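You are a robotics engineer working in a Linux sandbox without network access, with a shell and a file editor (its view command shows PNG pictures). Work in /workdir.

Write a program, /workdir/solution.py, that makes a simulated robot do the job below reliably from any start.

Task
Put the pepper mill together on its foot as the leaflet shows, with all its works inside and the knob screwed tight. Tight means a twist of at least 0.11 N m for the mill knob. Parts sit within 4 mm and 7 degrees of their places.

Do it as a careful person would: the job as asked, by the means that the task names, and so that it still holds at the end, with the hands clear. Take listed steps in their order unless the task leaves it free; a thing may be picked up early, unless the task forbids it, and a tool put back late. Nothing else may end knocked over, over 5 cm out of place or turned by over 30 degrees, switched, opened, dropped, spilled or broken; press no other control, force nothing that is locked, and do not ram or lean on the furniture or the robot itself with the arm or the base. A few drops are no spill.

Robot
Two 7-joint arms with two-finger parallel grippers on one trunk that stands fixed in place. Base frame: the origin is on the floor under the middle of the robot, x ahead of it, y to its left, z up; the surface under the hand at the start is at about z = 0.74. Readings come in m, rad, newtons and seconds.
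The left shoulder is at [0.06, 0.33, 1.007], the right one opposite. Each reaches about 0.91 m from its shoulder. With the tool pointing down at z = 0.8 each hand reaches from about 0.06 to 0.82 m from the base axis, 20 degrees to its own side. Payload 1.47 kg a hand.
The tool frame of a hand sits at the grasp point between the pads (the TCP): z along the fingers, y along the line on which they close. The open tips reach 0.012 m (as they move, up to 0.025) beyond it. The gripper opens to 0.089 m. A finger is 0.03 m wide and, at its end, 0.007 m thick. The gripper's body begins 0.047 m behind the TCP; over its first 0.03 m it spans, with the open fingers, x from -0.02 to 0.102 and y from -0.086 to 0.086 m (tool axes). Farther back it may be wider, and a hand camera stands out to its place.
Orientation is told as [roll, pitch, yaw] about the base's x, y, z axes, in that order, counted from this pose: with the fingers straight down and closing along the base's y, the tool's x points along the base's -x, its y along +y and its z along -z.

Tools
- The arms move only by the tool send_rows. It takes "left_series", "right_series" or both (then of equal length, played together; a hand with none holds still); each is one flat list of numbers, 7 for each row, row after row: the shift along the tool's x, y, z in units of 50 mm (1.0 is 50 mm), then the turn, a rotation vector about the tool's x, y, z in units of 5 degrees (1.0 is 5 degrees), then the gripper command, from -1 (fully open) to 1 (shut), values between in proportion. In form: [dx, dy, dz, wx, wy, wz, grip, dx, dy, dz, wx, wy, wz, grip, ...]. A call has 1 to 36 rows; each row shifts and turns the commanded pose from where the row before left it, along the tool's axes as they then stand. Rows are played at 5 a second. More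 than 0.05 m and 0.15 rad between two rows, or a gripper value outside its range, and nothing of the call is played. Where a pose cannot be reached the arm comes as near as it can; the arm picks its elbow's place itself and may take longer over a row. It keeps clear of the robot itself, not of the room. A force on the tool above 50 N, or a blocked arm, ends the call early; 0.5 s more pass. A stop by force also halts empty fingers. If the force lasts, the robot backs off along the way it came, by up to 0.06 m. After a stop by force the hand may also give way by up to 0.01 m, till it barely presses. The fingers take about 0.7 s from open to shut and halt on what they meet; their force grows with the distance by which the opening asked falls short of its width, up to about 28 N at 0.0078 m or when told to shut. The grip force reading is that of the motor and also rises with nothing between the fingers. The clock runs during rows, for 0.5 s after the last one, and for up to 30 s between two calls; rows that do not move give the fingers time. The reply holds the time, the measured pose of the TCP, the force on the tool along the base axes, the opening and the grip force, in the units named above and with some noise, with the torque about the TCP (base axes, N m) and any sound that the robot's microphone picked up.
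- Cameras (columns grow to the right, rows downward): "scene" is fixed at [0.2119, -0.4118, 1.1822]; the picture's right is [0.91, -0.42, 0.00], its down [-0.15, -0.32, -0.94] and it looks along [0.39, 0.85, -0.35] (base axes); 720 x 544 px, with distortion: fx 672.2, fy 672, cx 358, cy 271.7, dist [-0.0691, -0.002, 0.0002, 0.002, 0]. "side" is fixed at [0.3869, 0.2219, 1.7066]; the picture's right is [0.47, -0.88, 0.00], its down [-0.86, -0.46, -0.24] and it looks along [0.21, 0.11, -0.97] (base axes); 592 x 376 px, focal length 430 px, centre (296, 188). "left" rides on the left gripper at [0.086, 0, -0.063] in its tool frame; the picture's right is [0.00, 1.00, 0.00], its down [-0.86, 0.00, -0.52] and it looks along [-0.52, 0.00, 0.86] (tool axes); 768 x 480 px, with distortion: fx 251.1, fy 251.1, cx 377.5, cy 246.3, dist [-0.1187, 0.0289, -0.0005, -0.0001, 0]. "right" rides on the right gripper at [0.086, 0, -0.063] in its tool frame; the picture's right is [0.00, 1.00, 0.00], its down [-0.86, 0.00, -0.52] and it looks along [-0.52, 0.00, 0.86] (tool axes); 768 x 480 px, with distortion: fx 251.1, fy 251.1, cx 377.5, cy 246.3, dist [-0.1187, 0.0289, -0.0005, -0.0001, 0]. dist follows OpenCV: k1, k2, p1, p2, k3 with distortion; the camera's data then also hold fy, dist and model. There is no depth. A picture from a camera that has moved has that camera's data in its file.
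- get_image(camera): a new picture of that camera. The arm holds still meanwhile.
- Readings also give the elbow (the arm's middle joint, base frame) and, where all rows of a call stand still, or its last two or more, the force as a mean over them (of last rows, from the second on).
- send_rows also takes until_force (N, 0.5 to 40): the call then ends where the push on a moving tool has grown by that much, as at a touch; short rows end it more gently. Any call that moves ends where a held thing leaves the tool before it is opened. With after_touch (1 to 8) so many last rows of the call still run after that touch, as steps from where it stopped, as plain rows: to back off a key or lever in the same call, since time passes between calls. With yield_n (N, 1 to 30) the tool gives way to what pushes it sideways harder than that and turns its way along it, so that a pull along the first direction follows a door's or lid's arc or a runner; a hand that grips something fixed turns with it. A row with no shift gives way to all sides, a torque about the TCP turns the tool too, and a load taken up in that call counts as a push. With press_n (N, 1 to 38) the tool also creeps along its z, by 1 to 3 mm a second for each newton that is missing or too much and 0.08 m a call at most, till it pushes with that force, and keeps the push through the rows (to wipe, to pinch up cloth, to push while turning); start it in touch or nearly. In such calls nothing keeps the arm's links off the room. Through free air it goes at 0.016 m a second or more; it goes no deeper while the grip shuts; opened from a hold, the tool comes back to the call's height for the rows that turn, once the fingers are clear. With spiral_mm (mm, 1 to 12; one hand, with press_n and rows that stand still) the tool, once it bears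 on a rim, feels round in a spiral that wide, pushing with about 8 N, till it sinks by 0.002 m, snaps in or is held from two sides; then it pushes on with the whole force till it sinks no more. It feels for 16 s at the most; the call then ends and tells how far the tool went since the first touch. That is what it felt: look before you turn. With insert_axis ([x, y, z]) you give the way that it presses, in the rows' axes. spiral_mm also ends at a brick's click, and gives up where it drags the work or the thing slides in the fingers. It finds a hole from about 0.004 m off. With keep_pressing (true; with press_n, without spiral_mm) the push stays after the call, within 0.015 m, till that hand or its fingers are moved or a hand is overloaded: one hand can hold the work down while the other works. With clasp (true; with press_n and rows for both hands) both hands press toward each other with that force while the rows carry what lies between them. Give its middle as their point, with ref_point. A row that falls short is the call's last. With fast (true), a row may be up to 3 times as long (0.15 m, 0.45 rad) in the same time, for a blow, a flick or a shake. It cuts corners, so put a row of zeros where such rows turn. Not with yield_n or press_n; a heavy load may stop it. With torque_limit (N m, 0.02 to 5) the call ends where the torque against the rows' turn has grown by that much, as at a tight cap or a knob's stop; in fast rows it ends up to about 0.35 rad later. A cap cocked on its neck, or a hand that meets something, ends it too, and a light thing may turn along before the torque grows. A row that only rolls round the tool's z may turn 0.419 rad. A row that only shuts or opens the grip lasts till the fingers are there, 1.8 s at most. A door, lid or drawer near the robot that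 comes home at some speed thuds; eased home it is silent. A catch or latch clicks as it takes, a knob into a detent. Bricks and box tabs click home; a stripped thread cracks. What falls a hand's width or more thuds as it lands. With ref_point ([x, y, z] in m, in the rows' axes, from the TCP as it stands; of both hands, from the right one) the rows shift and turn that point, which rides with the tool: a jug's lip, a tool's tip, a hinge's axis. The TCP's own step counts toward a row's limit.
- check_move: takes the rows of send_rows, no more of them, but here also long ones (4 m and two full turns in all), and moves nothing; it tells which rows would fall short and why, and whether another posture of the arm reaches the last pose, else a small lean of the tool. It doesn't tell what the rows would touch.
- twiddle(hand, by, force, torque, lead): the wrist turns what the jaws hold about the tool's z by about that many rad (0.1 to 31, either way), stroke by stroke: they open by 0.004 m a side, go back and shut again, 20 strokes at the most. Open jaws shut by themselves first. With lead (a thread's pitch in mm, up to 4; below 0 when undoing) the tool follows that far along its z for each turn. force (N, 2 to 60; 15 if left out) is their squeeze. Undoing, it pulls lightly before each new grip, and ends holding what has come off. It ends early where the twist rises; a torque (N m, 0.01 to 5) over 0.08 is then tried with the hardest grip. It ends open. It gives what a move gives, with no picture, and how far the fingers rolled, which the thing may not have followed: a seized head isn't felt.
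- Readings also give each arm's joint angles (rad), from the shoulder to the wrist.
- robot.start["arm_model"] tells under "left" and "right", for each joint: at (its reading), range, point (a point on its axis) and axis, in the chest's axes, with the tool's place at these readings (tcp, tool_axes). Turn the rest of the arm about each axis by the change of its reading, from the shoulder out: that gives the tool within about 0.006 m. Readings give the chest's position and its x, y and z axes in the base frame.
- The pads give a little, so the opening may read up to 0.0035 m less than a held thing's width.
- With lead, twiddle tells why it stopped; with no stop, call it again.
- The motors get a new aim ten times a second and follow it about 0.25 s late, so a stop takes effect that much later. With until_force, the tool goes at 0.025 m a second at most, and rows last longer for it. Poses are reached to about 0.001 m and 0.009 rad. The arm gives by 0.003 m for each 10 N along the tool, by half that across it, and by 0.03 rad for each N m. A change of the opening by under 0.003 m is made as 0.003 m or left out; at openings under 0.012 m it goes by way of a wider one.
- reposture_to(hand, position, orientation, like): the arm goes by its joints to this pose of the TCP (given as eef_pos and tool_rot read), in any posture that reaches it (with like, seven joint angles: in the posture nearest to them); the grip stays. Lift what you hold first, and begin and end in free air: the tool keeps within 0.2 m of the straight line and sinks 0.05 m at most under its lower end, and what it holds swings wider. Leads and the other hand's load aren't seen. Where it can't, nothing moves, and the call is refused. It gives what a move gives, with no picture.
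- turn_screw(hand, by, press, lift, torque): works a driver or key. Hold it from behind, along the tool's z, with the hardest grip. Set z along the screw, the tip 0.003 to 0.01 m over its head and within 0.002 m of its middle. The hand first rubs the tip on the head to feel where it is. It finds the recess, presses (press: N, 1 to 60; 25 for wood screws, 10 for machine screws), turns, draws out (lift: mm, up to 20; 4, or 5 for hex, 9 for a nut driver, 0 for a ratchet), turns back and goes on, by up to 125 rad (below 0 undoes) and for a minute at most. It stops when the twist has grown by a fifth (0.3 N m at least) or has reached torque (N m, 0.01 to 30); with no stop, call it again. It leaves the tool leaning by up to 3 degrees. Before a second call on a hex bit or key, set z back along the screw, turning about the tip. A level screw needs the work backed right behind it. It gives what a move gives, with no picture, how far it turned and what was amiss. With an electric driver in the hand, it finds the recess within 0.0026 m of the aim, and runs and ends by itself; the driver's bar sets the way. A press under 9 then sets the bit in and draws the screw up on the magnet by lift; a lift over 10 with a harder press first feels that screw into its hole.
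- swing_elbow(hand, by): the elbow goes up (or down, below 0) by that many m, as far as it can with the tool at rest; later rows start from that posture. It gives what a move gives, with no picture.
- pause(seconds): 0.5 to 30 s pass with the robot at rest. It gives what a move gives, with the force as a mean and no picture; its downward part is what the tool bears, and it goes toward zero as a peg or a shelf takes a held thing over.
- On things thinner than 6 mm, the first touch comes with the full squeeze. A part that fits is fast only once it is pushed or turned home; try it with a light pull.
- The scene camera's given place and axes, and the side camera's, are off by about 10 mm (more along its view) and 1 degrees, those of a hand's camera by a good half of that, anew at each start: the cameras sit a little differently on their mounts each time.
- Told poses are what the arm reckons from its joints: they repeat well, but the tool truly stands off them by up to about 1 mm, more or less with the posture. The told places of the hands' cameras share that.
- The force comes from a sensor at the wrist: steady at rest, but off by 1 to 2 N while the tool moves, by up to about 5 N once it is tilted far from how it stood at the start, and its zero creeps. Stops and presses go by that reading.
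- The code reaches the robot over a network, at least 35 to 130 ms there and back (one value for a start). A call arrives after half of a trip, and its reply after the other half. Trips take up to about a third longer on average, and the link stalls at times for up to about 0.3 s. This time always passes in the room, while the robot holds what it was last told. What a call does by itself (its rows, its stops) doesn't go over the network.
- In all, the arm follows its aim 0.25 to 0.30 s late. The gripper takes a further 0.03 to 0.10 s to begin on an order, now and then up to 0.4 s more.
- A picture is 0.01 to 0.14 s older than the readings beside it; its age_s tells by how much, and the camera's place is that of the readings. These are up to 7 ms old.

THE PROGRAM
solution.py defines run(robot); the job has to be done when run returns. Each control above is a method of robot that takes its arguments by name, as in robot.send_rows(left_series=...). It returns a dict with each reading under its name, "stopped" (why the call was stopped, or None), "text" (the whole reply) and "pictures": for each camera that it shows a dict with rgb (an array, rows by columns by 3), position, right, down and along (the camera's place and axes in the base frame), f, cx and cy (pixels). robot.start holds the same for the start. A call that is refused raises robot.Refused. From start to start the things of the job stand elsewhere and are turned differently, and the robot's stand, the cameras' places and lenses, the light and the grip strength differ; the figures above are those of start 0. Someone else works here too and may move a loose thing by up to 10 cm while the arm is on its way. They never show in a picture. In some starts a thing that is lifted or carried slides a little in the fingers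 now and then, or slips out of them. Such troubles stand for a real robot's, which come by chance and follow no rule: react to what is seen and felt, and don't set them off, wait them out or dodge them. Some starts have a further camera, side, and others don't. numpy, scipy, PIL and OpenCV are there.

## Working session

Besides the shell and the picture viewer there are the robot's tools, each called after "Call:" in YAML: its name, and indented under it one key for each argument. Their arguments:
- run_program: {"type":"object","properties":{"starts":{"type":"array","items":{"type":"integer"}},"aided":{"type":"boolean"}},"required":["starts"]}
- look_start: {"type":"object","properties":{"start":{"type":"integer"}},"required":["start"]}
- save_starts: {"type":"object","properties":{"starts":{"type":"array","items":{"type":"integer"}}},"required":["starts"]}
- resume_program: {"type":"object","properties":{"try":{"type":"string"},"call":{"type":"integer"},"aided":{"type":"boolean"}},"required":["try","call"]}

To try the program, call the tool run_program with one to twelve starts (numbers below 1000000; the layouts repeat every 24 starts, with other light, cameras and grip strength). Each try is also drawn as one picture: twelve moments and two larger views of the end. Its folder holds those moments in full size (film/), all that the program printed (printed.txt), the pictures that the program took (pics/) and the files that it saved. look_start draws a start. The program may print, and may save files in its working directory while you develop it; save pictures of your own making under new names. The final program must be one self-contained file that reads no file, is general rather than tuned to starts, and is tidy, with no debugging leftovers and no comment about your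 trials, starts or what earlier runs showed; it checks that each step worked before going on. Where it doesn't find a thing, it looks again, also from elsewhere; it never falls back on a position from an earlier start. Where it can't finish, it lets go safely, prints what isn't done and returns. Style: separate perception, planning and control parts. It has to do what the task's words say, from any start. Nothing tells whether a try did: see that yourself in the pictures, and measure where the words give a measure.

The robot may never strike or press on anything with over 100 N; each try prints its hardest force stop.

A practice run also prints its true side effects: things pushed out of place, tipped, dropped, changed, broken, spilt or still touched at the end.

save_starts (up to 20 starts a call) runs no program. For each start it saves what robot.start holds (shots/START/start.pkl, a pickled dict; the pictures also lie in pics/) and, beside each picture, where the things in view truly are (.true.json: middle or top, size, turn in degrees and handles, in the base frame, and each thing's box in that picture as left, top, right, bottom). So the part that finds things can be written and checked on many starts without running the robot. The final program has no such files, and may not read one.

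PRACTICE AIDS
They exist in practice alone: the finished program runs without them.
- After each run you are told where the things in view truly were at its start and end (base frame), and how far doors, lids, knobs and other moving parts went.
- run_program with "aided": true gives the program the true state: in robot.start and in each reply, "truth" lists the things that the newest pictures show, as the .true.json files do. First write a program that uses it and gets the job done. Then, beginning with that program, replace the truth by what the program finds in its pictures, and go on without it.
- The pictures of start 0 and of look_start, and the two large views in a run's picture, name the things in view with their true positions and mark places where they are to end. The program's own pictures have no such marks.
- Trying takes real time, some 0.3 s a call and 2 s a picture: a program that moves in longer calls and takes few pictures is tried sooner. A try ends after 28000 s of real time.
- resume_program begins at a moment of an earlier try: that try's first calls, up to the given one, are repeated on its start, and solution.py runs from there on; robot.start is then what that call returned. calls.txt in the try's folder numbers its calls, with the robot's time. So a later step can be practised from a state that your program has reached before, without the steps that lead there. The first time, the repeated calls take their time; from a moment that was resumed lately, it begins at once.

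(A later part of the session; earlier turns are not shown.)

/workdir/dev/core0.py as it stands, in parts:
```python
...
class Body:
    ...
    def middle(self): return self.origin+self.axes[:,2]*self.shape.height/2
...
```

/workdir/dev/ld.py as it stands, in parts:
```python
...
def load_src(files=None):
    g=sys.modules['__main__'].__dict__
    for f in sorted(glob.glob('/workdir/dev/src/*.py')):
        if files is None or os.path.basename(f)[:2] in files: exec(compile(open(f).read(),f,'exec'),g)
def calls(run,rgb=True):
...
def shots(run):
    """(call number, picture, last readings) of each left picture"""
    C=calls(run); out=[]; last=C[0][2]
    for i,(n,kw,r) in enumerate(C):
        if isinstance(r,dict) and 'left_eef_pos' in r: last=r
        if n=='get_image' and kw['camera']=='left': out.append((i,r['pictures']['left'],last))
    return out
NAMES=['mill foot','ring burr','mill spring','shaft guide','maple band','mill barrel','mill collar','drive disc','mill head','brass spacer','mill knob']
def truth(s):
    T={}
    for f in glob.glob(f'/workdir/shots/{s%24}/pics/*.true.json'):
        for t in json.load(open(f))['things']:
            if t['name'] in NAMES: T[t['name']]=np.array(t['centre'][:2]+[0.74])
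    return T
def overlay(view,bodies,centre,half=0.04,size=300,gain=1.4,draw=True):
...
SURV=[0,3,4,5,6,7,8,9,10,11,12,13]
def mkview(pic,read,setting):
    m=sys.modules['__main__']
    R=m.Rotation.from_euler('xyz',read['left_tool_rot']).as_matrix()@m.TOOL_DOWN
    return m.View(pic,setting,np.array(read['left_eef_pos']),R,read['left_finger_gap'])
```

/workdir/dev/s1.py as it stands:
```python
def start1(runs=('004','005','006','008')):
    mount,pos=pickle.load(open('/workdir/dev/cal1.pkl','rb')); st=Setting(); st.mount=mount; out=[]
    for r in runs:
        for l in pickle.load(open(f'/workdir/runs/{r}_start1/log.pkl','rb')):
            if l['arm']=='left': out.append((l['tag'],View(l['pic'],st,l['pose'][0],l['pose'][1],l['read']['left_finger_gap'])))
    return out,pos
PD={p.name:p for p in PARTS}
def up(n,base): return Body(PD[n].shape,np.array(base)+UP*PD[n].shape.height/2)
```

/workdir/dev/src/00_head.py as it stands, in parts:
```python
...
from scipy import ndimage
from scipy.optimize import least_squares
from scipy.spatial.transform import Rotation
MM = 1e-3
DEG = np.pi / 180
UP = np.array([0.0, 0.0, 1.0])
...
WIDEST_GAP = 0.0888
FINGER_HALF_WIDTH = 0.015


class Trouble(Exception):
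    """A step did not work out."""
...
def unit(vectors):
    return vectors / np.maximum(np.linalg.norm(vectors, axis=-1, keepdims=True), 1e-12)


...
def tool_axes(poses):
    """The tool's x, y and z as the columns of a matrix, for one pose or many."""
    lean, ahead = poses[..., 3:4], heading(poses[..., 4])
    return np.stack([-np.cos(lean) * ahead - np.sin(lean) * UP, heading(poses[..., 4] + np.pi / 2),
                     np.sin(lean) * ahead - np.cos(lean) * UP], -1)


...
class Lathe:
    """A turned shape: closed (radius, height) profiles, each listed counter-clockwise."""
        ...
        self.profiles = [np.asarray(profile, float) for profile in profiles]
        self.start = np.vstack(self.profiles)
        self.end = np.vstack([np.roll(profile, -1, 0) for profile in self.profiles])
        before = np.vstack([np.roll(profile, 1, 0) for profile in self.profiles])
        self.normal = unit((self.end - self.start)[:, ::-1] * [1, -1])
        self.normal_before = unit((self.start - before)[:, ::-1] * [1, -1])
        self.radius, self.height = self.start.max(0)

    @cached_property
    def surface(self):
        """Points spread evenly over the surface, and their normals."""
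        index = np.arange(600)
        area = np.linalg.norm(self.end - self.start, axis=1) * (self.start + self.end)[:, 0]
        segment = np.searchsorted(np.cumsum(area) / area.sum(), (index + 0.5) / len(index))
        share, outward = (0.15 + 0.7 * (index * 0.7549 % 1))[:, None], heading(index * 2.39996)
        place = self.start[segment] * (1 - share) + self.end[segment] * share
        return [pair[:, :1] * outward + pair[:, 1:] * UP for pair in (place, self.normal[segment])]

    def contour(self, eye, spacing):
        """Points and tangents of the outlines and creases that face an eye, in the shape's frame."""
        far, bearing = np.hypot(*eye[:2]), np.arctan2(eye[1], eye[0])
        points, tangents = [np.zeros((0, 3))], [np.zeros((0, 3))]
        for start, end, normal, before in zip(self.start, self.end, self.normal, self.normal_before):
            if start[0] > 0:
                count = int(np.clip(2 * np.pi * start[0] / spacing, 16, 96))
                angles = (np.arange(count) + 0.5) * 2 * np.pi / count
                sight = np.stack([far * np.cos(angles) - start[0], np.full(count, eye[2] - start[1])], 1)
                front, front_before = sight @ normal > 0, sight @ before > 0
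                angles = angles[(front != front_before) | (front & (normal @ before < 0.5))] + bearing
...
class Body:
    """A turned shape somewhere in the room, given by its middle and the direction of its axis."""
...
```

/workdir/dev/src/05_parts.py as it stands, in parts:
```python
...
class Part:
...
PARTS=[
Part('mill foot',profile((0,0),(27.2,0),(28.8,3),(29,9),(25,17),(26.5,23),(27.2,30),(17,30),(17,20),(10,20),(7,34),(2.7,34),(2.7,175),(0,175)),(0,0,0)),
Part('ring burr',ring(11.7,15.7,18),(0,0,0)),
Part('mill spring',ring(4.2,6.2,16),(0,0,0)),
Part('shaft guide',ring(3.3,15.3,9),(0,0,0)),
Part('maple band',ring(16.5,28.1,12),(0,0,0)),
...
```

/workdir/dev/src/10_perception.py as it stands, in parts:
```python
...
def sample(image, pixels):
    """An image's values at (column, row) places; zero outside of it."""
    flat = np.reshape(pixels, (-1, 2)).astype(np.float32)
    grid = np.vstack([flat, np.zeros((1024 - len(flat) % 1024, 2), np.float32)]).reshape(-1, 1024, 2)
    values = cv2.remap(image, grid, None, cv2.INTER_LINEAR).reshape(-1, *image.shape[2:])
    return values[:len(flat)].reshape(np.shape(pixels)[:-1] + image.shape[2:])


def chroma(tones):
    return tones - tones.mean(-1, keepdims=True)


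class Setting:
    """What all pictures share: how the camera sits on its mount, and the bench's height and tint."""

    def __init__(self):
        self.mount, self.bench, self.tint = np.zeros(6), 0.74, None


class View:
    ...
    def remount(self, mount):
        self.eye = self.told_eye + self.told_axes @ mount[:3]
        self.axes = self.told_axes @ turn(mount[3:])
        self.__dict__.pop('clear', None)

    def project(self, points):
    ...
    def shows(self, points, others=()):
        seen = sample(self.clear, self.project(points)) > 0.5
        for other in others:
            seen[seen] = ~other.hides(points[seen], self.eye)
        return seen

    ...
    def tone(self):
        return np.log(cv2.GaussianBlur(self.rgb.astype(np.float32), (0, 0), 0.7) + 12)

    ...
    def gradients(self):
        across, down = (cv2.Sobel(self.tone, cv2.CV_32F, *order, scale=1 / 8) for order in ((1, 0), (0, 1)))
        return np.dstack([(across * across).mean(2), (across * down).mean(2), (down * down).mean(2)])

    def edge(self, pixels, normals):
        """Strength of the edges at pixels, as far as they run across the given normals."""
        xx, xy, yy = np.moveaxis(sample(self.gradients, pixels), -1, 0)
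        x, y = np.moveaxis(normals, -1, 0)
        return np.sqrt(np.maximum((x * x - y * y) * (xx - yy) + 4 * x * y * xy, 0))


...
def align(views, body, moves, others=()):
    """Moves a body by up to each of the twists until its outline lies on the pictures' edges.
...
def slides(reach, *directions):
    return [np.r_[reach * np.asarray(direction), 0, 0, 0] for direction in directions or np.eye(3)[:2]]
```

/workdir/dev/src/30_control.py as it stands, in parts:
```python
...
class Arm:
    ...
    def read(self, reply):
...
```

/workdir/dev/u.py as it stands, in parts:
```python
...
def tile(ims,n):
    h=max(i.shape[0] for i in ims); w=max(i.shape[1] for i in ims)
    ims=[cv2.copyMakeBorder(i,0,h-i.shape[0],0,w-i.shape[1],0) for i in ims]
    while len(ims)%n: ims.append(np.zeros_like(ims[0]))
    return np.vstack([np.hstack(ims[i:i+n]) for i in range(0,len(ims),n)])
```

View /tmp/o.png

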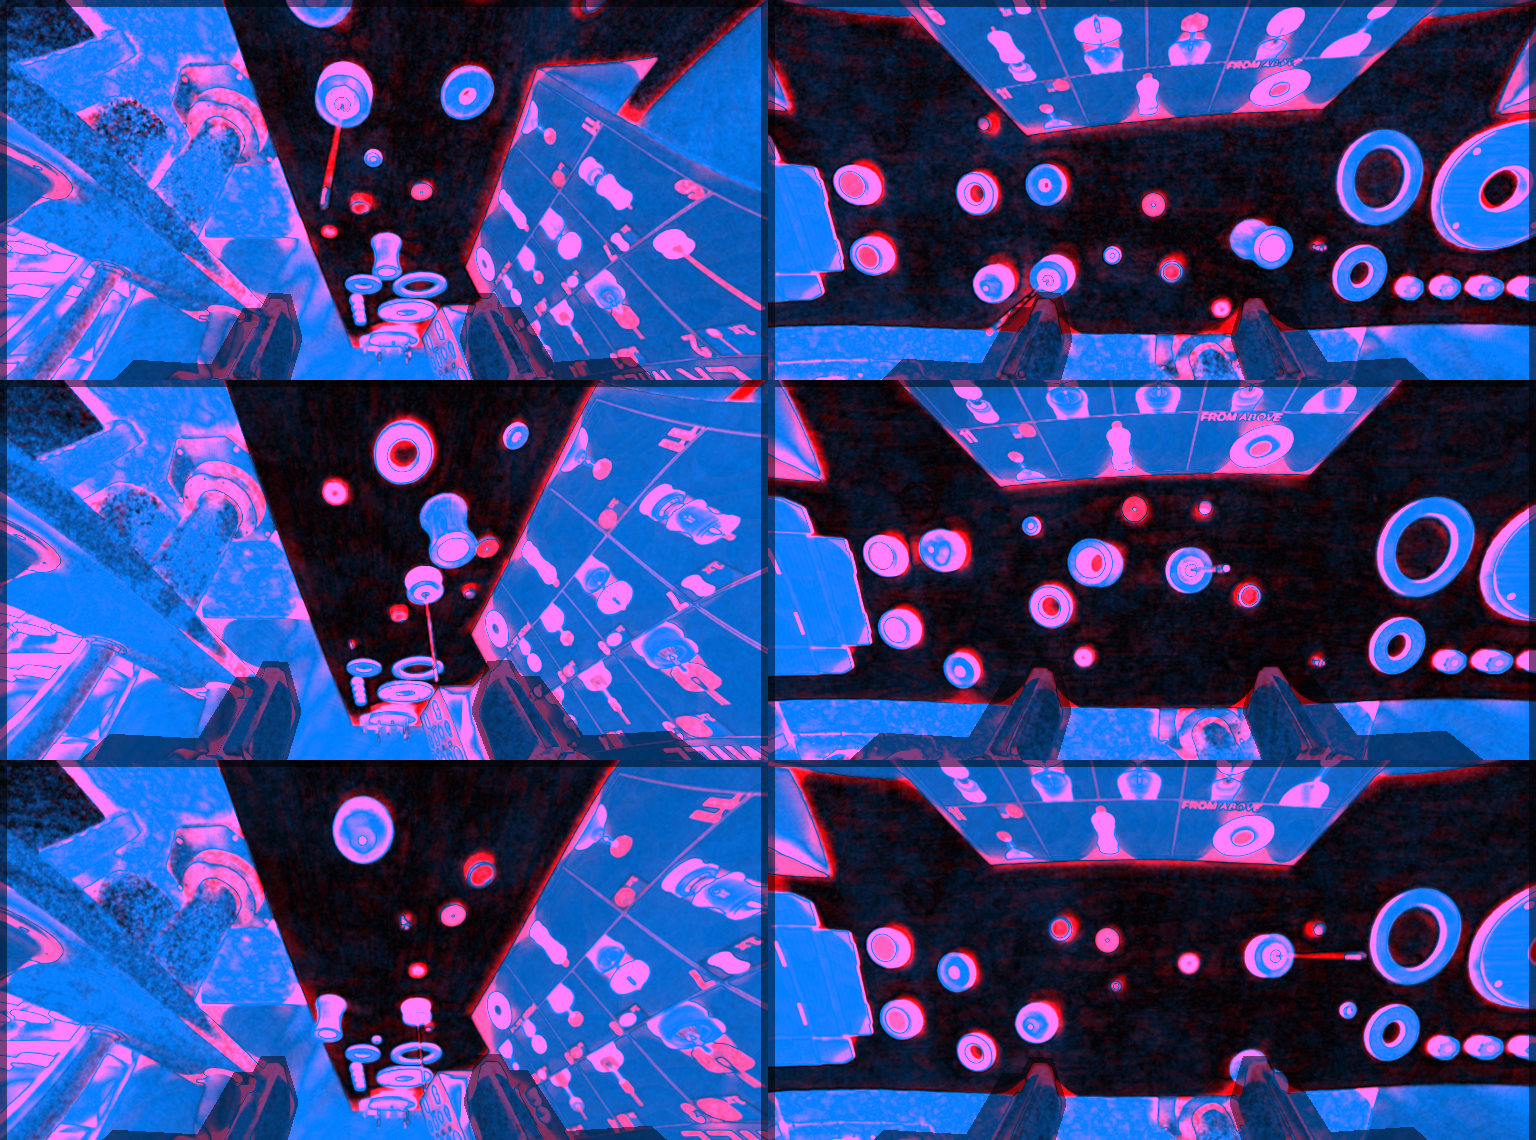

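```bash
cd /workdir; python3 - <<'EOF'
s=open('dev/src/10_perception.py').read()
s=s.replace('''    def edge(self, pixels, normals):''','''    @cached_property
    def bare(self):
        """1 where the picture shows bare bench: its tint, and no edge."""
        tinted = np.linalg.norm(chroma(cv2.GaussianBlur(self.tone, (0, 0), 0.8)) - self.setting.tint, axis=2) < 0.035
        smooth = cv2.GaussianBlur(self.gradients[..., 0] + self.gradients[..., 2], (0, 0), 0.8) < 0.04 ** 2
        return (tinted & smooth).astype(np.float32)

    @cached_property
    def bench_tone(self):
        bare = self.tone[::4, ::4][self.bare[::4, ::4] > 0]
        return self.setting.tint + np.median(bare if len(bare) else self.tone)

    def edge(self, pixels, normals):''')
s+='''
def skin(view, body, others=()):
    """The pixels of the body's visible surface, and how much of the picture each stands for."""
    points, normals = body.shape.surface
    points = points @ body.axes.T + body.base
    facing = (normals @ body.axes.T * unit(view.eye - points)).sum(1)
    seen = facing > 0.1
    seen[seen] = view.shows(points[seen], (body, *others))
    return view.project(points[seen]), facing[seen]


def colour_of(views, body, others=()):
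    """A body's mean tone, counted from the bench's, and the share of it that isn't bare bench."""
    total, weight = np.zeros(4), 1e-9
    for view in views:
        pixels, weights = skin(view, body, others)
        total += weights @ np.c_[sample(view.tone, pixels) - view.bench_tone, 1 - sample(view.bare, pixels)]
        weight += weights.sum()
    return total[:3] / weight, total[3] / weight


def bench_grid(cell):
    """The middles of level cells over all of the bench that the arms reach."""
    x, y = np.meshgrid(*(np.arange(low, high, cell) for low, high in BENCH_SPAN), indexing='ij')
    return np.stack([x, y, 0 * x], -1)


def bench_tint(views):
    points = bench_grid(0.01).reshape(-1, 3) + views[0].setting.bench * UP
    below = [points[np.linalg.norm(points - view.eye, axis=1) < 0.4] for view in views]
    tones = [sample(view.tone, view.project(near[view.shows(near)])) for view, near in zip(views, below)]
    return np.median(chroma(np.vstack(tones)), 0)


def heaps(views):
    """Where something stands on the bench: the middle and radius of each round patch that no view shows bare."""
    cell = 1.5 * MM
    points = bench_grid(cell) + (views[0].setting.bench + 5 * MM) * UP
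    seen, bare = np.zeros((2, *points.shape[:2]))
    for view in views:
        pixels = view.project(points)
        clear = sample(view.clear, pixels) * (np.linalg.norm(points - view.eye, axis=2) < 0.5)
        seen, bare = seen + clear, bare + clear * sample(view.bare, pixels)
    open_bench = bare > np.maximum(0.25 * seen, 0.5)
    labels, _ = ndimage.label(open_bench)
    open_bench &= np.bincount(labels.ravel())[labels] * cell ** 2 > 0.04 ** 2
    depth = ndimage.gaussian_filter(ndimage.distance_transform_edt(~open_bench) * cell, 1)
    peaks = (depth == ndimage.maximum_filter(depth, 13)) & (depth > 3 * MM) & (depth < 0.04) & (seen > 0.5)
    return list(zip(points[peaks], depth[peaks]))

'''
open('dev/src/10_perception.py','w').write(s)
s=open('dev/src/00_head.py').read()
s=s.replace("FINGER_HALF_WIDTH = 0.015\n","FINGER_HALF_WIDTH = 0.015\nBENCH_SPAN = ((0.35, 1.05), (-0.4, 0.9))\n")
open('dev/src/00_head.py','w').write(s)
EOF
cat > /tmp/a.py <<'EOF'
import sys; sys.path.insert(0,'/workdir/dev')
from ld import *
load_src(['00','05','10']); exec(open('dev/s1.py').read())
cal=pickle.load(open('dev/cal13.pkl','rb')); C={n:[] for n in PD}; Hs={n:[] for n in PD}; M={n:[] for n in PD}
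for s in SURV:
    st=Setting(); st.mount=cal[s][0]; V=[mkview(p,r,st) for i,p,r in shots(f'013_start{s}')]
    st.tint=bench_tint(V); t=time.time(); H=heaps(V); print(s,len(H),'%.1f'%(time.time()-t),end='; ')
    for n in PD:
        b=up(n,cal[s][1][n])
        d=[np.linalg.norm((h[0]-b.base)[:2]) for h in H]; k=np.argmin(d); Hs[n].append((d[k]*1e3,(H[k][1]-b.shape.radius)*1e3))
        near=[v for v in V if v.shows(b.middle[None])[0] and np.linalg.norm(v.eye-b.middle)<0.45]
        c,f=colour_of(near,b); M[n].append(np.r_[c.mean(),chroma(c),f,align(near,b,slides(0.002))[1],len(near)])
        for v in near:
            c,f=colour_of([v],b); C[n].append(np.r_[c.mean(),chroma(c),f])
print()
for n in PD:
    c=np.array(C[n]); m=np.array(M[n]); h=np.array(Hs[n])
    print('%-13s'%n,np.median(c,0),c.std(0),'multi sd',m.std(0)[:4],'min',m.min(0)[4:],'heap',h[:,0].max().round(1),h[:,1].min().round(1),h[:,1].max().round(1))
EOF
python3 /tmp/a.py
```

```text
0 25 0.5; 3 20 0.5; 4 21 0.5; 5 27 0.5; 6 23 0.5; 7 24 0.5; 8 22 0.5; 9 25 0.5; 10 23 0.5; 11 24 0.5; 12 21 0.5; 13 25 0.5; 
mill foot     [-0.59  0.17 -0.06 -0.12  1.  ] [0.1  0.02 0.01 0.02 0.01] multi sd [0.04 0.01 0.   0.01] min [0.98 0.64 3.  ] heap 4.0 1.5 4.0
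ring burr     [-0.5   0.   -0.02  0.02  1.  ] [0.21 0.   0.01 0.01 0.05] multi sd [0.09 0.   0.   0.  ] min [0.92 0.62 3.  ] heap 1.9 1.2 2.6
mill spring   [-0.07  0.01 -0.04  0.02  1.  ] [0.1  0.01 0.   0.01 0.01] multi sd [0.06 0.   0.   0.  ] min [0.98 0.44 2.  ] heap 3.2 0.3 1.8
shaft guide   [ 0.54  0.04 -0.04 -0.    1.  ] [0.09 0.01 0.   0.01 0.06] multi sd [0.05 0.01 0.   0.01] min [0.82 0.71 2.  ] heap 2.0 1.9 2.9
maple band    [ 0.3   0.15 -0.01 -0.14  1.  ] [0.1  0.01 0.   0.01 0.  ] multi sd [0.08 0.01 0.   0.01] min [1.   0.71 2.  ] heap 2.0 1.7 2.8
mill barrel   [-0.49  0.35 -0.06 -0.29  1.  ] [0.11 0.03 0.   0.03 0.  ] multi sd [0.05 0.01 0.   0.01] min [1.   0.72 3.  ] heap 6.2 -2.4 1.9
mill collar   [-0.35  0.54 -0.21 -0.33  1.  ] [0.13 0.05 0.   0.05 0.  ] multi sd [0.07 0.04 0.   0.04] min [1.   0.69 2.  ] heap 2.6 2.3 3.2
drive disc    [-0.74  0.   -0.05  0.05  1.  ] [0.16 0.01 0.01 0.01 0.  ] multi sd [0.07 0.   0.   0.01] min [1.  0.7 3. ] heap 1.4 2.1 2.9
mill head     [-0.51  0.23 -0.06 -0.17  1.  ] [0.05 0.01 0.   0.   0.  ] multi sd [0.03 0.   0.   0.  ] min [1.   0.77 2.  ] heap 3.5 0.3 2.5
brass spacer  [-0.07  0.29  0.09 -0.38  1.  ] [0.23 0.03 0.01 0.04 0.  ] multi sd [0.15 0.02 0.   0.02] min [1.   0.74 2.  ] heap 1.9 2.0 2.8
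mill knob     [ 0.03  0.01 -0.02  0.01  0.93] [0.15 0.01 0.01 0.01 0.07] multi sd [0.08 0.01 0.   0.01] min [0.88 0.35 3.  ] heap 6.4 -2.4 1.7
```

```bash
cd /workdir; python3 - <<'EOF'
s=open('dev/src/05_parts.py').read()
cols={'mill foot':(-0.59,0.17,-0.06),'ring burr':(-0.5,0,-0.02),'mill spring':(-0.07,0.01,-0.04),'shaft guide':(0.54,0.04,-0.04),'maple band':(0.3,0.15,-0.01),'mill barrel':(-0.49,0.35,-0.06),'mill collar':(-0.35,0.54,-0.21),'drive disc':(-0.74,0,-0.05),'mill head':(-0.51,0.23,-0.06),'brass spacer':(-0.07,0.29,0.09),'mill knob':(0.03,0.01,-0.02)}
L=[]
for l in s.split('\n'):
    for n,(m,r,g) in cols.items():
        if l.startswith(f"Part('{n}'"): l=l.replace('(0,0,0)),',f'({m+r:.2f},{m+g:.2f},{m-r-g:.2f})),')
    L.append(l)
open('dev/src/05_parts.py','w').write('\n'.join(L))
s=open('dev/src/10_perception.py').read()
s+='''
def colour_misfit(part, colour):
    """0 for a colour that is just the part's, 1 for one that is as far off as light can make it."""
    offset = colour - part.colour
    spread = 0.05 + 0.15 * np.linalg.norm(chroma(np.array(part.colour)))
    return (offset.mean() / 0.45) ** 2 + (np.linalg.norm(chroma(offset)) / spread) ** 2


def judged(views, part, body, moves, others=()):
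    """A body aligned with the pictures, and how much it then looks like the part, at best 1."""
    body, support = align(views, body, moves, others)
    colour, filled = colour_of(views, body, others)
    return body, support * filled - 0.2 * colour_misfit(part, colour)


def standing(part, point, setting):
    return Body(part.shape, np.r_[point[:2], setting.bench + part.shape.height / 2])


def nearest_views(views, point):
    showing = [view for view in views if view.shows(point[None])[0] and np.linalg.norm(view.eye - point) < 0.5]
    return sorted(showing, key=lambda view: np.linalg.norm(view.eye - point))[:4]


def find_standing(views, parts):
    """The parts that stand on the bench, each as its body."""
    guesses = []
    for point, radius in heaps(views):
        near = nearest_views(views, point)
        for part in parts:
            body = standing(part, point, views[0].setting)
            if near and abs(radius - part.shape.radius - 1.5 * MM) < 4.5 * MM:
                if colour_misfit(part, colour_of(near, body)[0]) < 3:
                    guesses.append((part, *judged(near, part, body, slides(3 * MM + part.shape.height / 12))))
    return best_guesses(guesses)


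def best_guesses(guesses):
    """The likeliest body of each part, such that no two share a place."""
    found = {}
    for part, body, likeness in sorted(guesses, key=lambda guess: -guess[2]):
        free = all(np.linalg.norm((body.middle - other.middle)[:2]) > 0.7 * max(body.shape.radius, other.shape.radius)
                   for other in found.values())
        if likeness > 0.2 and free and part not in found:
            found[part] = body
    return found


def calibrate(views, setting):
    """Finds the bench's tint and height and the camera's true mount from the parts in several views."""
    setting.tint = bench_tint(views)
    parts = [part for part in PARTS if part not in (FOOT, KNOB)]
    seen = [(view, part, body) for view in views for part, body in find_standing([view], parts).items()]
    parts = [part for part in parts if sum(part is other for _, other, _ in seen) >= 2]
    seen = [(view, parts.index(part), body.middle) for view, part, body in seen if part in parts]
    if len(seen) < 12:
        raise Trouble('too few parts are in sight to check the camera on')
    places = [np.median([middle[:2] for _, other, middle in seen if other == index], 0) for index in range(len(parts))]
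    sightings = [(view, index, view.project(middle)) for view, index, middle in seen]
    guess, bench = np.r_[setting.mount, setting.bench, np.ravel(places)], setting.bench

    def middle_of(index, values):
        return np.r_[values[7 + 2 * index:9 + 2 * index], values[6] + parts[index].shape.height / 2]

    def errors(values):
        for view in views:
            view.remount(values[:6])
        misses = [view.project(middle_of(index, values)) - pixel for view, index, pixel in sightings]
        return np.r_[np.ravel(misses), (values[6] - bench) / 0.003, values[:6] / 0.05]

    for scale in (3.0, 0.8, 0.4):
        guess = least_squares(errors, guess, loss='cauchy', f_scale=scale, x_scale=MM).x
        miss = np.median(np.abs(errors(guess)))
        if scale == 3.0:
            continue
        setting.mount, setting.bench, sightings = guess[:6], guess[6], []
        for view, (index, part) in itertools.product(views, enumerate(parts)):
            body = Body(part.shape, middle_of(index, guess))
            if nearest_views([view], body.middle):
                body, likeness = judged([view], part, body, slides(2 * MM))
                if likeness > 0.4:
                    sightings.append((view, index, view.project(body.middle)))
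    if miss > 0.6:
        raise Trouble('the pictures of the bench do not agree with each other')

'''
open('dev/src/10_perception.py','w').write(s)
open('dev/src/05_parts.py','a').write('FOOT,KNOB=PARTS[0],PARTS[-1]\n')
EOF
cat > /tmp/a.py <<'EOF'
import sys; sys.path.insert(0,'/workdir/dev')
from ld import *
load_src(['00','05','10']); exec(open('dev/s1.py').read())
cal=pickle.load(open('dev/cal13.pkl','rb')); out={}
bg=best_guesses
for s in SURV:
    st=Setting(); V=[mkview(p,r,st) for i,p,r in shots(f'013_start{s}')]; t=time.time()
    calibrate(V,st); t1=time.time()-t
    G=[]
    def best_guesses(g): G[:]=g; return bg(g)
    F=find_standing(V,PARTS); T=truth(s)
    e=np.array([(F[p].base-T[p.name])[:2]*1e3 if p in F else (99,99) for p in PARTS])
    right=[l for p,b,l in G if np.linalg.norm((b.base-T[p.name])[:2])<0.004]
    wrong=sorted([(round(l,2),p.name) for p,b,l in G if np.linalg.norm((b.base-T[p.name])[:2])>0.004])[-2:]
    print(s,'%.1f %.1f'%(t1,time.time()-t),(st.mount-cal[s][0])[:3]*1e3,'%.1f'%(st.bench*1e3),e.mean(0),np.abs(e-e.mean(0)).max().round(1),'min right %.2f'%min(right),wrong)
    out[s]=(st.mount,st.bench,st.tint,{p.name:b.middle for p,b in F.items()})
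pickle.dump(out,open('dev/found13.pkl','wb'))
EOF
python3 /tmp/a.py
```

```text
0 2.7 3.7 [0.7  1.26 0.57] 738.8 [ 1.8 -1.2] 2.1 min right 0.54 [(np.float64(0.32), 'drive disc'), (np.float64(0.39), 'mill knob')]
3 2.6 3.4 [-0.35  0.21 -0.2 ] 739.4 [-1.27 -1.16] 1.3 min right 0.37 [(np.float64(0.3), 'mill spring'), (np.float64(0.39), 'ring burr')]
4 2.4 3.2 [-0.6   0.8   0.08] 740.4 [0.4  1.54] 3.2 min right 0.56 [(np.float64(0.35), 'mill knob'), (np.float64(0.35), 'mill spring')]
5 2.7 3.6 [ 0.27 -0.3  -0.06] 739.7 [0.09 1.23] 2.6 min right 0.39 [(np.float64(0.32), 'drive disc'), (np.float64(0.33), 'mill spring')]
6 3.0 3.9 [0.34 0.79 0.17] 740.0 [-0.81 -1.32] 2.6 min right 0.39 [(np.float64(0.31), 'mill spring'), (np.float64(0.36), 'drive disc')]
7 2.6 3.5 [ 0.11 -0.13 -0.06] 739.7 [-0.78 -0.84] 2.3 min right 0.27 [(np.float64(0.22), 'drive disc'), (np.float64(0.25), 'ring burr')]
8 3.1 4.1 [ 0.37 -0.2  -0.18] 740.1 [-0.59  1.5 ] 1.7 min right 0.38 [(np.float64(0.29), 'mill head'), (np.float64(0.29), 'ring burr')]
9 2.8 3.9 [-0.37 -0.3  -0.19] 739.9 [-0.24 -1.37] 0.7 min right 0.57 [(np.float64(0.27), 'mill head'), (np.float64(0.34), 'ring burr')]
10 2.6 3.5 [0.08 0.89 0.23] 739.8 [-0.76 -1.54] 1.9 min right 0.43 [(np.float64(0.3), 'ring burr'), (np.float64(0.39), 'mill spring')]
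11 2.7 3.6 [ 0.04 -0.24 -0.16] 739.6 [-0.06 -1.09] 1.6 min right 0.38 [(np.float64(0.34), 'drive disc'), (np.float64(0.34), 'mill spring')]
12 2.8 3.7 [0.26 0.16 0.17] 739.7 [-0.81  0.13] 1.8 min right 0.42 [(np.float64(0.25), 'ring burr'), (np.float64(0.41), 'mill head')]
13 2.5 3.4 [-0.36  0.59 -0.14] 740.5 [0.54 0.57] 2.2 min right 0.37 [(np.float64(0.28), 'mill head'), (np.float64(0.3), 'drive disc')]
```

```bash
cd /workdir; cat > /tmp/a.py <<'EOF'
import sys; sys.path.insert(0,'/workdir/dev')
from ld import *
load_src(['00','05','10']); exec(open('dev/s1.py').read())
V,pos=start1(('006',)); D=dict(V); T=truth(1); ims=[]
for n in NAMES[1:-1]:
    v=D[n+' shut']; b=up(n,T[n]); m=(b.middle-v.tcp)@v.tool; m[1]=0; ax=UP@v.tool; out=[]
    for tag in('shut','lifted','over'):
        v=D[n+' '+tag]; b=Body(PD[n].shape,v.tcp+v.tool@m,v.tool@ax); side=v.tool[:,1]; fw=np.cross(side,UP)
        b2,s=align([v],b,slides(0.003,fw,UP)+slides(0.0015,side)+[np.r_[0,0,0,side*5*DEG]])
        d=(b2.middle-b.middle)*1e3
        out.append('%5.1f %5.1f %5.1f %5.1f° s%.2f'%(d@fw,d@side,d[2],np.degrees((b2.axis-b.axis)@fw),s))
        if tag=='over': ims.append(overlay(v,[b2],b2.middle,max(b.shape.radius,b.shape.height/2)*1.5,240))
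    print('%-13s'%n,' | '.join(out))
cv2.imwrite('/tmp/o.png',tile(ims,5))
EOF
python3 /tmp/a.py
```

```text
ring burr       0.1   0.7  -0.3   4.6° s0.70 |   0.2   0.8  -0.2   4.9° s0.73 |   0.2   0.1  -0.5   4.9° s0.72
mill spring     3.9   0.4  -0.9   8.1° s0.66 |   2.5   0.0   0.6   0.4° s0.52 |  -0.5   0.4   1.0   4.5° s0.56
shaft guide     1.4  -0.4   0.5  -0.8° s0.74 |   1.9  -0.2   0.1  -0.4° s0.70 |   3.2   0.2  -0.5  -1.4° s0.66
maple band      1.2   1.0  -0.3   2.1° s0.69 |   2.9   1.0  -0.2   1.6° s0.67 |   2.2   0.2  -0.1   1.7° s0.69
mill barrel    -0.7  -0.0  -0.0   1.5° s0.74 |  -0.1   0.1   0.3   2.2° s0.74 |  -0.5   0.1  -0.2   1.7° s0.75
mill collar     2.1   0.9   1.4  -0.0° s0.74 |   3.2   1.1   1.5   0.2° s0.84 |   3.2   0.3   0.8   0.2° s0.85
drive disc      3.2   0.1  -0.4  -0.9° s0.89 |   3.3   0.4  -0.1  -0.2° s0.87 |   3.8   0.5  -0.3   0.2° s0.81
mill head      -0.4   0.7   0.5  -0.5° s0.83 |  -0.7   0.5   0.6   0.3° s0.92 |  -0.7  -0.1   0.6   0.5° s0.96
brass spacer    1.0  -0.9  -2.0   5.7° s0.15 |   0.7  -0.9   1.2   8.8° s0.14 |   2.6  -1.4   2.6  -4.5° s0.21
```

View /tmp/o.png

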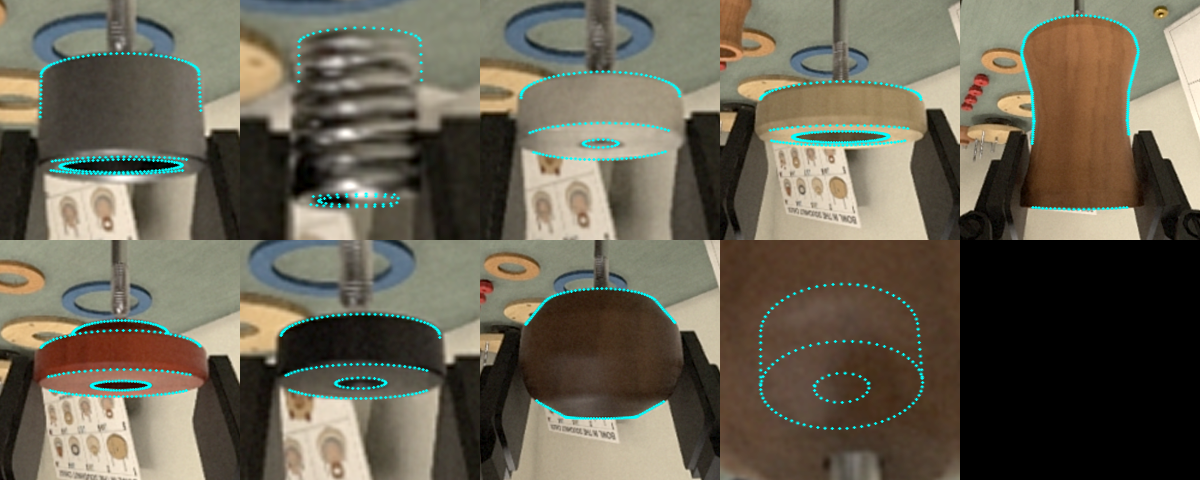

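```bash
cd /workdir; cat > dev/src/20_planning.py <<'EOF'

# ======================================================================================
# Planning
# ======================================================================================

class Kinematics:
    """Foresees an arm's joints along paths, many at a time."""

    def __init__(self, start, side):
        model, chest = start['arm_model'][side], np.array(start['chest axes']).T
        self.rest, self.limits = np.array(model['at']), np.array(model['range'])
        self.points = np.array(model['point']) @ chest.T + start['chest position']
        self.directions = unit(np.array(model['axis']) @ chest.T)
        self.tcp = chest @ model['tcp'] + start['chest position']
        self.tool = Rotation.from_matrix(chest @ np.array(model['tool_axes']).T).as_matrix()
        self.crosses = np.cross(np.eye(3), self.directions[:, None])
        self.shoulder = self.points[0]

    def chain(self, joints):
        """A point on each joint's axis and its direction, the TCP and the tool's axes."""
        spin, shift = np.tile(np.eye(3), (len(joints), 1, 1)), np.zeros((len(joints), 3))
        points, directions = np.empty((2, len(joints), 7, 3))
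        for index, cross in enumerate(self.crosses):
            points[:, index], directions[:, index] = spin @ self.points[index] + shift, spin @ self.directions[index]
            angle = (joints[:, index] - self.rest[index])[:, None, None]
            spin = spin @ (np.eye(3) + np.sin(angle) * cross + (1 - np.cos(angle)) * (cross @ cross))
            shift = points[:, index] - spin @ self.points[index]
        return points, directions, spin @ self.tcp + shift, spin @ self.tool

    def towards(self, joints, poses):
        """The least change of the joints that brings the tool to poses nearby, and how far it misses them."""
        wanted = tool_axes(poses)
        for _ in range(3):
            points, directions, tcp, axes = self.chain(joints)
            error = np.c_[poses[:, :3] - tcp, 0.15 * np.cross(axes, wanted, axis=1).sum(2)]
            slopes = np.concatenate([np.cross(directions, tcp[:, None] - points), 0.3 * directions], 2)
            pull = np.linalg.solve(slopes.transpose(0, 2, 1) @ slopes + 2e-4 * np.eye(6), error[..., None])
            joints = np.clip(joints + (slopes @ pull)[..., 0], *self.limits.T)
        return joints, np.linalg.norm(error, axis=1)

EOF
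cat > /tmp/a.py <<'EOF'
import sys; sys.path.insert(0,'/workdir/dev')
from ld import *
load_src(['00','05','20'])
def P(x,y,z,l,w): return np.array([x,y,z,l*DEG,w*DEG])
G=[P(*p) for p in [(0.64,0.48,1.0,0,-30),(0.62,0.42,1.0,25,-90),(0.63,0.05,1.0,0,-70),(0.62,0.05,1.0,-20,-160),(0.63,0.28,1.0,-20,-180),(0.61,0.50,1.0,-20,-200),(0.62,0.18,1.0,15,-270)]]
for s in (0,5):
    C=calls(f'013_start{s}',False); K=Kinematics(C[0][2],'left'); R=[C[0][2]]+[r for n,kw,r in C if 'left_series' in kw]
    a=np.r_[R[0]['left_eef_pos'],0,0]
    for k,g in enumerate(G):
        q=np.array([R[k]['left_joint angles']])
        for p in np.linspace(a,g,30): q,e=K.towards(q,p[None])
        t=np.array([R[k+1]['left_joint angles']]); a=g
        print(t[0],q[0]-t[0],'elbow',np.array(R[k+1]['left_elbow']),(K.chain(q)[0][0,3]-K.chain(t)[0][0,3])*1e3)
EOF
python3 /tmp/a.py
```

```text
[-0.83  0.56  0.82  1.35 -0.41  1.4   2.61] [-0.    0.    0.   -0.    0.    0.   -0.01] elbow [0.21 0.44 1.24] [ 0.53  0.62 -0.66]
[-1.12  0.72  1.17  1.43 -0.21  1.41  1.55] [ 0. -0. -0.  0. -0. -0.  0.] elbow [0.19 0.5  1.22] [ 0.06 -0.67  0.5 ]
[-0.02  0.74  0.84  1.09 -0.53  1.51  2.63] [-0.01  0.01  0.03 -0.01 -0.02  0.01  0.01] elbow [0.28 0.29 1.2 ] [ 2.05  2.16 -2.02]
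[-0.25  0.59  1.09  1.52 -0.88  1.25  1.33] [ 0.   -0.01 -0.01  0.    0.01 -0.01  0.  ] elbow [0.25 0.33 1.24] [-1.42 -0.95  1.17]
[-1.22  0.53  1.52  1.93 -0.77  0.93  0.6 ] [ 0.02 -0.02 -0.03 -0.01  0.04 -0.01 -0.03] elbow [0.16 0.45 1.26] [ 0.3  -6.43  2.88]
[-1.58  0.85  1.61  1.81 -0.79  1.09 -0.18] [-0.  0. -0.  0. -0. -0.  0.] elbow [0.11 0.55 1.2 ] [-0.04  0.3  -0.32]
[-0.41  0.83  1.32  1.3  -0.98  1.76 -0.79] [ 0.    0.   -0.   -0.01  0.    0.   -0.  ] elbow [0.29 0.37 1.19] [ 0.3  -0.36 -0.28]
[-0.71  0.51  0.64  1.36 -0.3   1.36  2.55] [-0.    0.    0.   -0.01 -0.    0.01 -0.  ] elbow [0.22 0.42 1.24] [ 0.82  0.65 -0.81]
[-1.    0.59  0.93  1.43 -0.03  1.4   1.44] [-0.01  0.    0.02  0.01 -0.01 -0.01  0.01] elbow [0.2  0.47 1.23] [-0.91  1.05 -0.07]
[ 0.03  0.71  0.75  1.1  -0.47  1.49  2.6 ] [-0.   -0.   -0.   -0.    0.01 -0.   -0.01] elbow [0.28 0.29 1.2 ] [-0.    0.42  0.09]
[-0.2   0.54  0.99  1.54 -0.81  1.2   1.3 ] [ 0.  0. -0.  0.  0.  0. -0.] elbow [0.24 0.32 1.24] [ 0.34  0.08 -0.25]
[-1.15  0.32  1.36  1.95 -0.5   0.82  0.43] [ 0.01 -0.01 -0.01 -0.01  0.    0.   -0.01] elbow [0.15 0.4  1.28] [ 0.32 -1.57  0.31]
[-1.57  0.64  1.47  1.83 -0.55  0.98 -0.32] [-0.01 -0.01  0.    0.01  0.01 -0.01 -0.01] elbow [0.11 0.51 1.24] [-1.46 -1.06  1.13]
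[-0.38  0.74  1.19  1.31 -0.87  1.7  -0.84] [-0.    0.01  0.02 -0.01 -0.02  0.01  0.  ] elbow [0.28 0.36 1.21] [ 2.01  1.37 -2.38]
```

```bash
cd /workdir; cat > dev/src/05_parts.py <<'EOF'

# ======================================================================================
# The mill's parts
# ======================================================================================

@dataclass(frozen=True, eq=False)
class Part:
    name: str
    shape: Lathe
    colour: tuple  # logarithm of its red, green and blue over the bench's
    seat: float  # height of its underside over the bench in the finished mill
    grip_height: float  # where the fingers end, over its underside
    grip_width: float
    leans: tuple  # of the hand, such that it keeps clear of the shaft down to the seat
    reversible: bool = False


def profile(*corners):
    return Lathe(np.array(corners) * MM)


def ring(bore, outside, height):
    return profile((bore, 0), (outside, 0), (outside, height), (bore, height))


SLANT = 38 * DEG
FOOT = Part('foot', profile((0, 0), (27.2, 0), (28.8, 3), (29, 9), (25, 17), (26.5, 23), (27.2, 30), (17, 30), (17, 20),
                            (10, 20), (7, 34), (2.7, 34), (2.7, 175), (0, 175)),
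            (-0.42, -0.65, -0.70), 0, 135 * MM, 5.5 * MM, (SLANT,))
STACK = (
    Part('ring burr', ring(11.7, 15.7, 18), (-0.50, -0.52, -0.48), 20 * MM, 11 * MM, 31.8 * MM, (SLANT,), True),
    Part('spring', ring(4.2, 6.2, 16), (-0.06, -0.11, -0.04), 34 * MM, 6 * MM, 13.7 * MM, (SLANT,), True),
    Part('shaft guide', ring(3.3, 15.3, 9), (0.58, 0.50, 0.54), 50 * MM, 1.5 * MM, 30.7 * MM, (SLANT,), True),
    Part('maple band', ring(16.5, 28.1, 12), (0.45, 0.29, 0.16), 30 * MM, 2 * MM, 56.2 * MM, (SLANT,), True),
    Part('barrel', profile((16.3, 0), (26.9, 0), (27.5, 4), (25.4, 10.6), (21.7, 22.6), (20.2, 36), (20.6, 50),
                           (23.5, 63.6), (23.9, 70), (16.3, 70)),
         (-0.14, -0.55, -0.78), 42 * MM, 45 * MM, 47.4 * MM, (SLANT,)),
    Part('collar', profile((9, 0), (15.3, 0), (15.3, 6), (25.1, 6), (25.1, 16), (9, 16)),
         (0.19, -0.56, -0.68), 106 * MM, 7.5 * MM, 50.3 * MM, (SLANT,)),
    Part('drive disc', ring(4.3, 13.8, 8), (-0.74, -0.79, -0.69), 122 * MM, 1.5 * MM, 28.1 * MM, (0, SLANT), True),
    Part('head', profile((15, 0), (21.5, 0), (27, 8), (28.2, 18), (25.8, 27.5), (21.4, 33.2), (12, 38), (3.5, 38),
                         (3.5, 9), (15, 9)),
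         (-0.28, -0.57, -0.68), 122 * MM, 6 * MM, 56.2 * MM, (0, SLANT)),
    Part('brass spacer', ring(3.3, 9.8, 8), (0.22, 0.02, -0.45), 160 * MM, 1.5 * MM, 20 * MM, (0, SLANT), True),
)
KNOB = Part('knob', profile((0, 0), (9.4, 0), (10.8, 3), (10.5, 15.7), (8.3, 19.5), (0, 19.5)),
            (0.04, 0.01, 0.04), 168 * MM, 4 * MM, 21.8 * MM, (0,))
PARTS = (FOOT, *STACK, KNOB)
SHAFT_TOP = FOOT.shape.height
THREAD_PITCH = 1 * MM
LEAST_TWIST, AIMED_TWIST = 0.11, 0.15


def mill_shape(parts):
    """The foot with these parts on their seats."""
    return Lathe(*(part.shape.profiles[0] + [0, part.seat] for part in (FOOT, *parts)))

EOF
python3 - <<'EOF'
s=open('/workdir/dev/src/10_perception.py').read()
s=s.replace('''    """What all pictures share: how the camera sits on its mount, and the bench's height and tint."""

    def __init__(self):
        self.mount, self.bench, self.tint = np.zeros(6), 0.74, None
''','''    """What all pictures share: how the camera truly sits on its mount, and the bench's height and tint."""

    def __init__(self):
        self.mount, self.bench, self.tint = np.zeros(6), 0.74, None
''')
a=s.index('    return list(zip(points[peaks], depth[peaks]))')
s=s.replace('''    return list(zip(points[peaks], depth[peaks]))
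''','''    found = []
    for point, radius in sorted(zip(points[peaks], depth[peaks]), key=lambda heap: -heap[1]):
        if all(np.linalg.norm(point - other) > other_radius for other, other_radius in found):
            found.append((point, radius))
    return found
''')
a=s.index('def find_standing'); b=s.index('def calibrate')
s=s[:a]+'''def find_standing(views, parts):
    """The parts that stand on the bench, each with its body; no two are given the same place."""
    places = heaps(views)
    likeness, bodies = np.zeros((len(places), len(parts))), {}
    for row, (point, radius) in enumerate(places):
        near = nearest_views(views, point)
        for column, part in enumerate(parts):
            body = standing(part, point, views[0].setting)
            sized = abs(radius - part.shape.radius - 1.5 * MM) < 4.5 * MM
            if near and sized and colour_misfit(part, colour_of(near, body)[0]) < 3:
                bodies[row, column], likeness[row, column] = judged(
                    near, part, body, slides(3 * MM + part.shape.height / 12))
    pairs = zip(*linear_sum_assignment(np.maximum(likeness, 0), maximize=True))
    return {parts[column]: bodies[row, column] for row, column in pairs if likeness[row, column] > 0.2}


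'''+s[b:]
s+='''
def bench_relief(views, bodies):
    """Which cells are bench, and how high things other than the given bodies may stand on each."""
    points = bench_grid(CELL) + (views[0].setting.bench + CELL / 2) * UP
    levels = np.arange(0, 0.33, CELL)
    free = np.zeros((len(levels), *points.shape[:2]), bool)
    for view in views:
        lit = np.abs(view.tone.mean(2) - view.bench_tone.mean()) < 0.6
        labels, _ = ndimage.label(ndimage.binary_opening((view.bare * view.clear > 0) & lit, iterations=2))
        wide = (labels > 0) & (np.bincount(labels.ravel())[labels] > 3000)
        wide = ndimage.binary_dilation(wide, iterations=2).astype(np.float32)
        for layer, level in zip(free, levels):
            layer |= sample(wide, view.project(points + level * UP)) > 0.5
    heights = np.cumprod(~free, 0).sum(0) * CELL
    labels, _ = ndimage.label(free[0])
    cells = np.argwhere(labels == np.argmax(np.bincount(labels[labels > 0])))
    top = cv2.fillConvexPoly(np.zeros(heights.shape, np.uint8), cv2.convexHull(cells[:, ::-1].astype(np.int32)), 1) > 0
    inside = ndimage.binary_erosion(top, iterations=2)
    heights[(np.cumsum(inside, 0) == 0) & (inside.any(0) | (points[..., 0] < points[top][:, 0].min()))] = 0
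    for body in bodies:
        heights[np.linalg.norm((points - body.middle)[..., :2], axis=2) < body.shape.radius + 14 * MM] = 0
    return top, ndimage.grey_opening(heights, 2)

'''
open('/workdir/dev/src/10_perception.py','w').write(s)
s=open('/workdir/dev/src/00_head.py').read()
s=s.replace("from scipy.optimize import least_squares","from scipy.optimize import least_squares, linear_sum_assignment")
s=s.replace("BENCH_SPAN = ((0.35, 1.05), (-0.4, 0.9))\n","BENCH_SPAN = ((0.35, 1.05), (-0.4, 0.9))\nCELL = 6 * MM\n")
open('/workdir/dev/src/00_head.py','w').write(s)
EOF
cat > /tmp/a.py <<'EOF'
import sys; sys.path.insert(0,'/workdir/dev')
from ld import *
load_src(['00','05','10'])
ims=[]; out={}
for s in SURV:
    st=Setting(); V=[mkview(p,r,st) for i,p,r in shots(f'013_start{s}')]
    calibrate(V,st); F=find_standing(V,PARTS); t=time.time()
    top,H=bench_relief(V,F.values()); print(len(F),'%.1f'%(time.time()-t),end='; ')
    out[s]=(st.bench,top,H,{p.name:b.middle for p,b in F.items()})
    im=cv2.applyColorMap(np.uint8(np.sqrt(H/0.34)*255),cv2.COLORMAP_JET); im[H==0]=0; im[(H==0)&top]=60
    im=cv2.resize(im,None,fx=2,fy=2,interpolation=0)
    for b in F.values(): cv2.circle(im,(int((b.middle[1]+.4)/CELL*2),int((b.middle[0]-.35)/CELL*2)),int(b.shape.radius/CELL*2),(255,255,255))
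    ims.append(im[::-1,::-1])
pickle.dump(out,open('dev/world13.pkl','wb'))
cv2.imwrite('/tmp/o.png',tile(ims,3))
EOF
python3 /tmp/a.py
```

```text
11 0.6; 11 0.5; 11 0.5; 11 0.5; 11 0.5; 11 0.5; 11 0.5; 11 0.5; 11 0.5; 11 0.5; 11 0.6; 11 0.5; 
```

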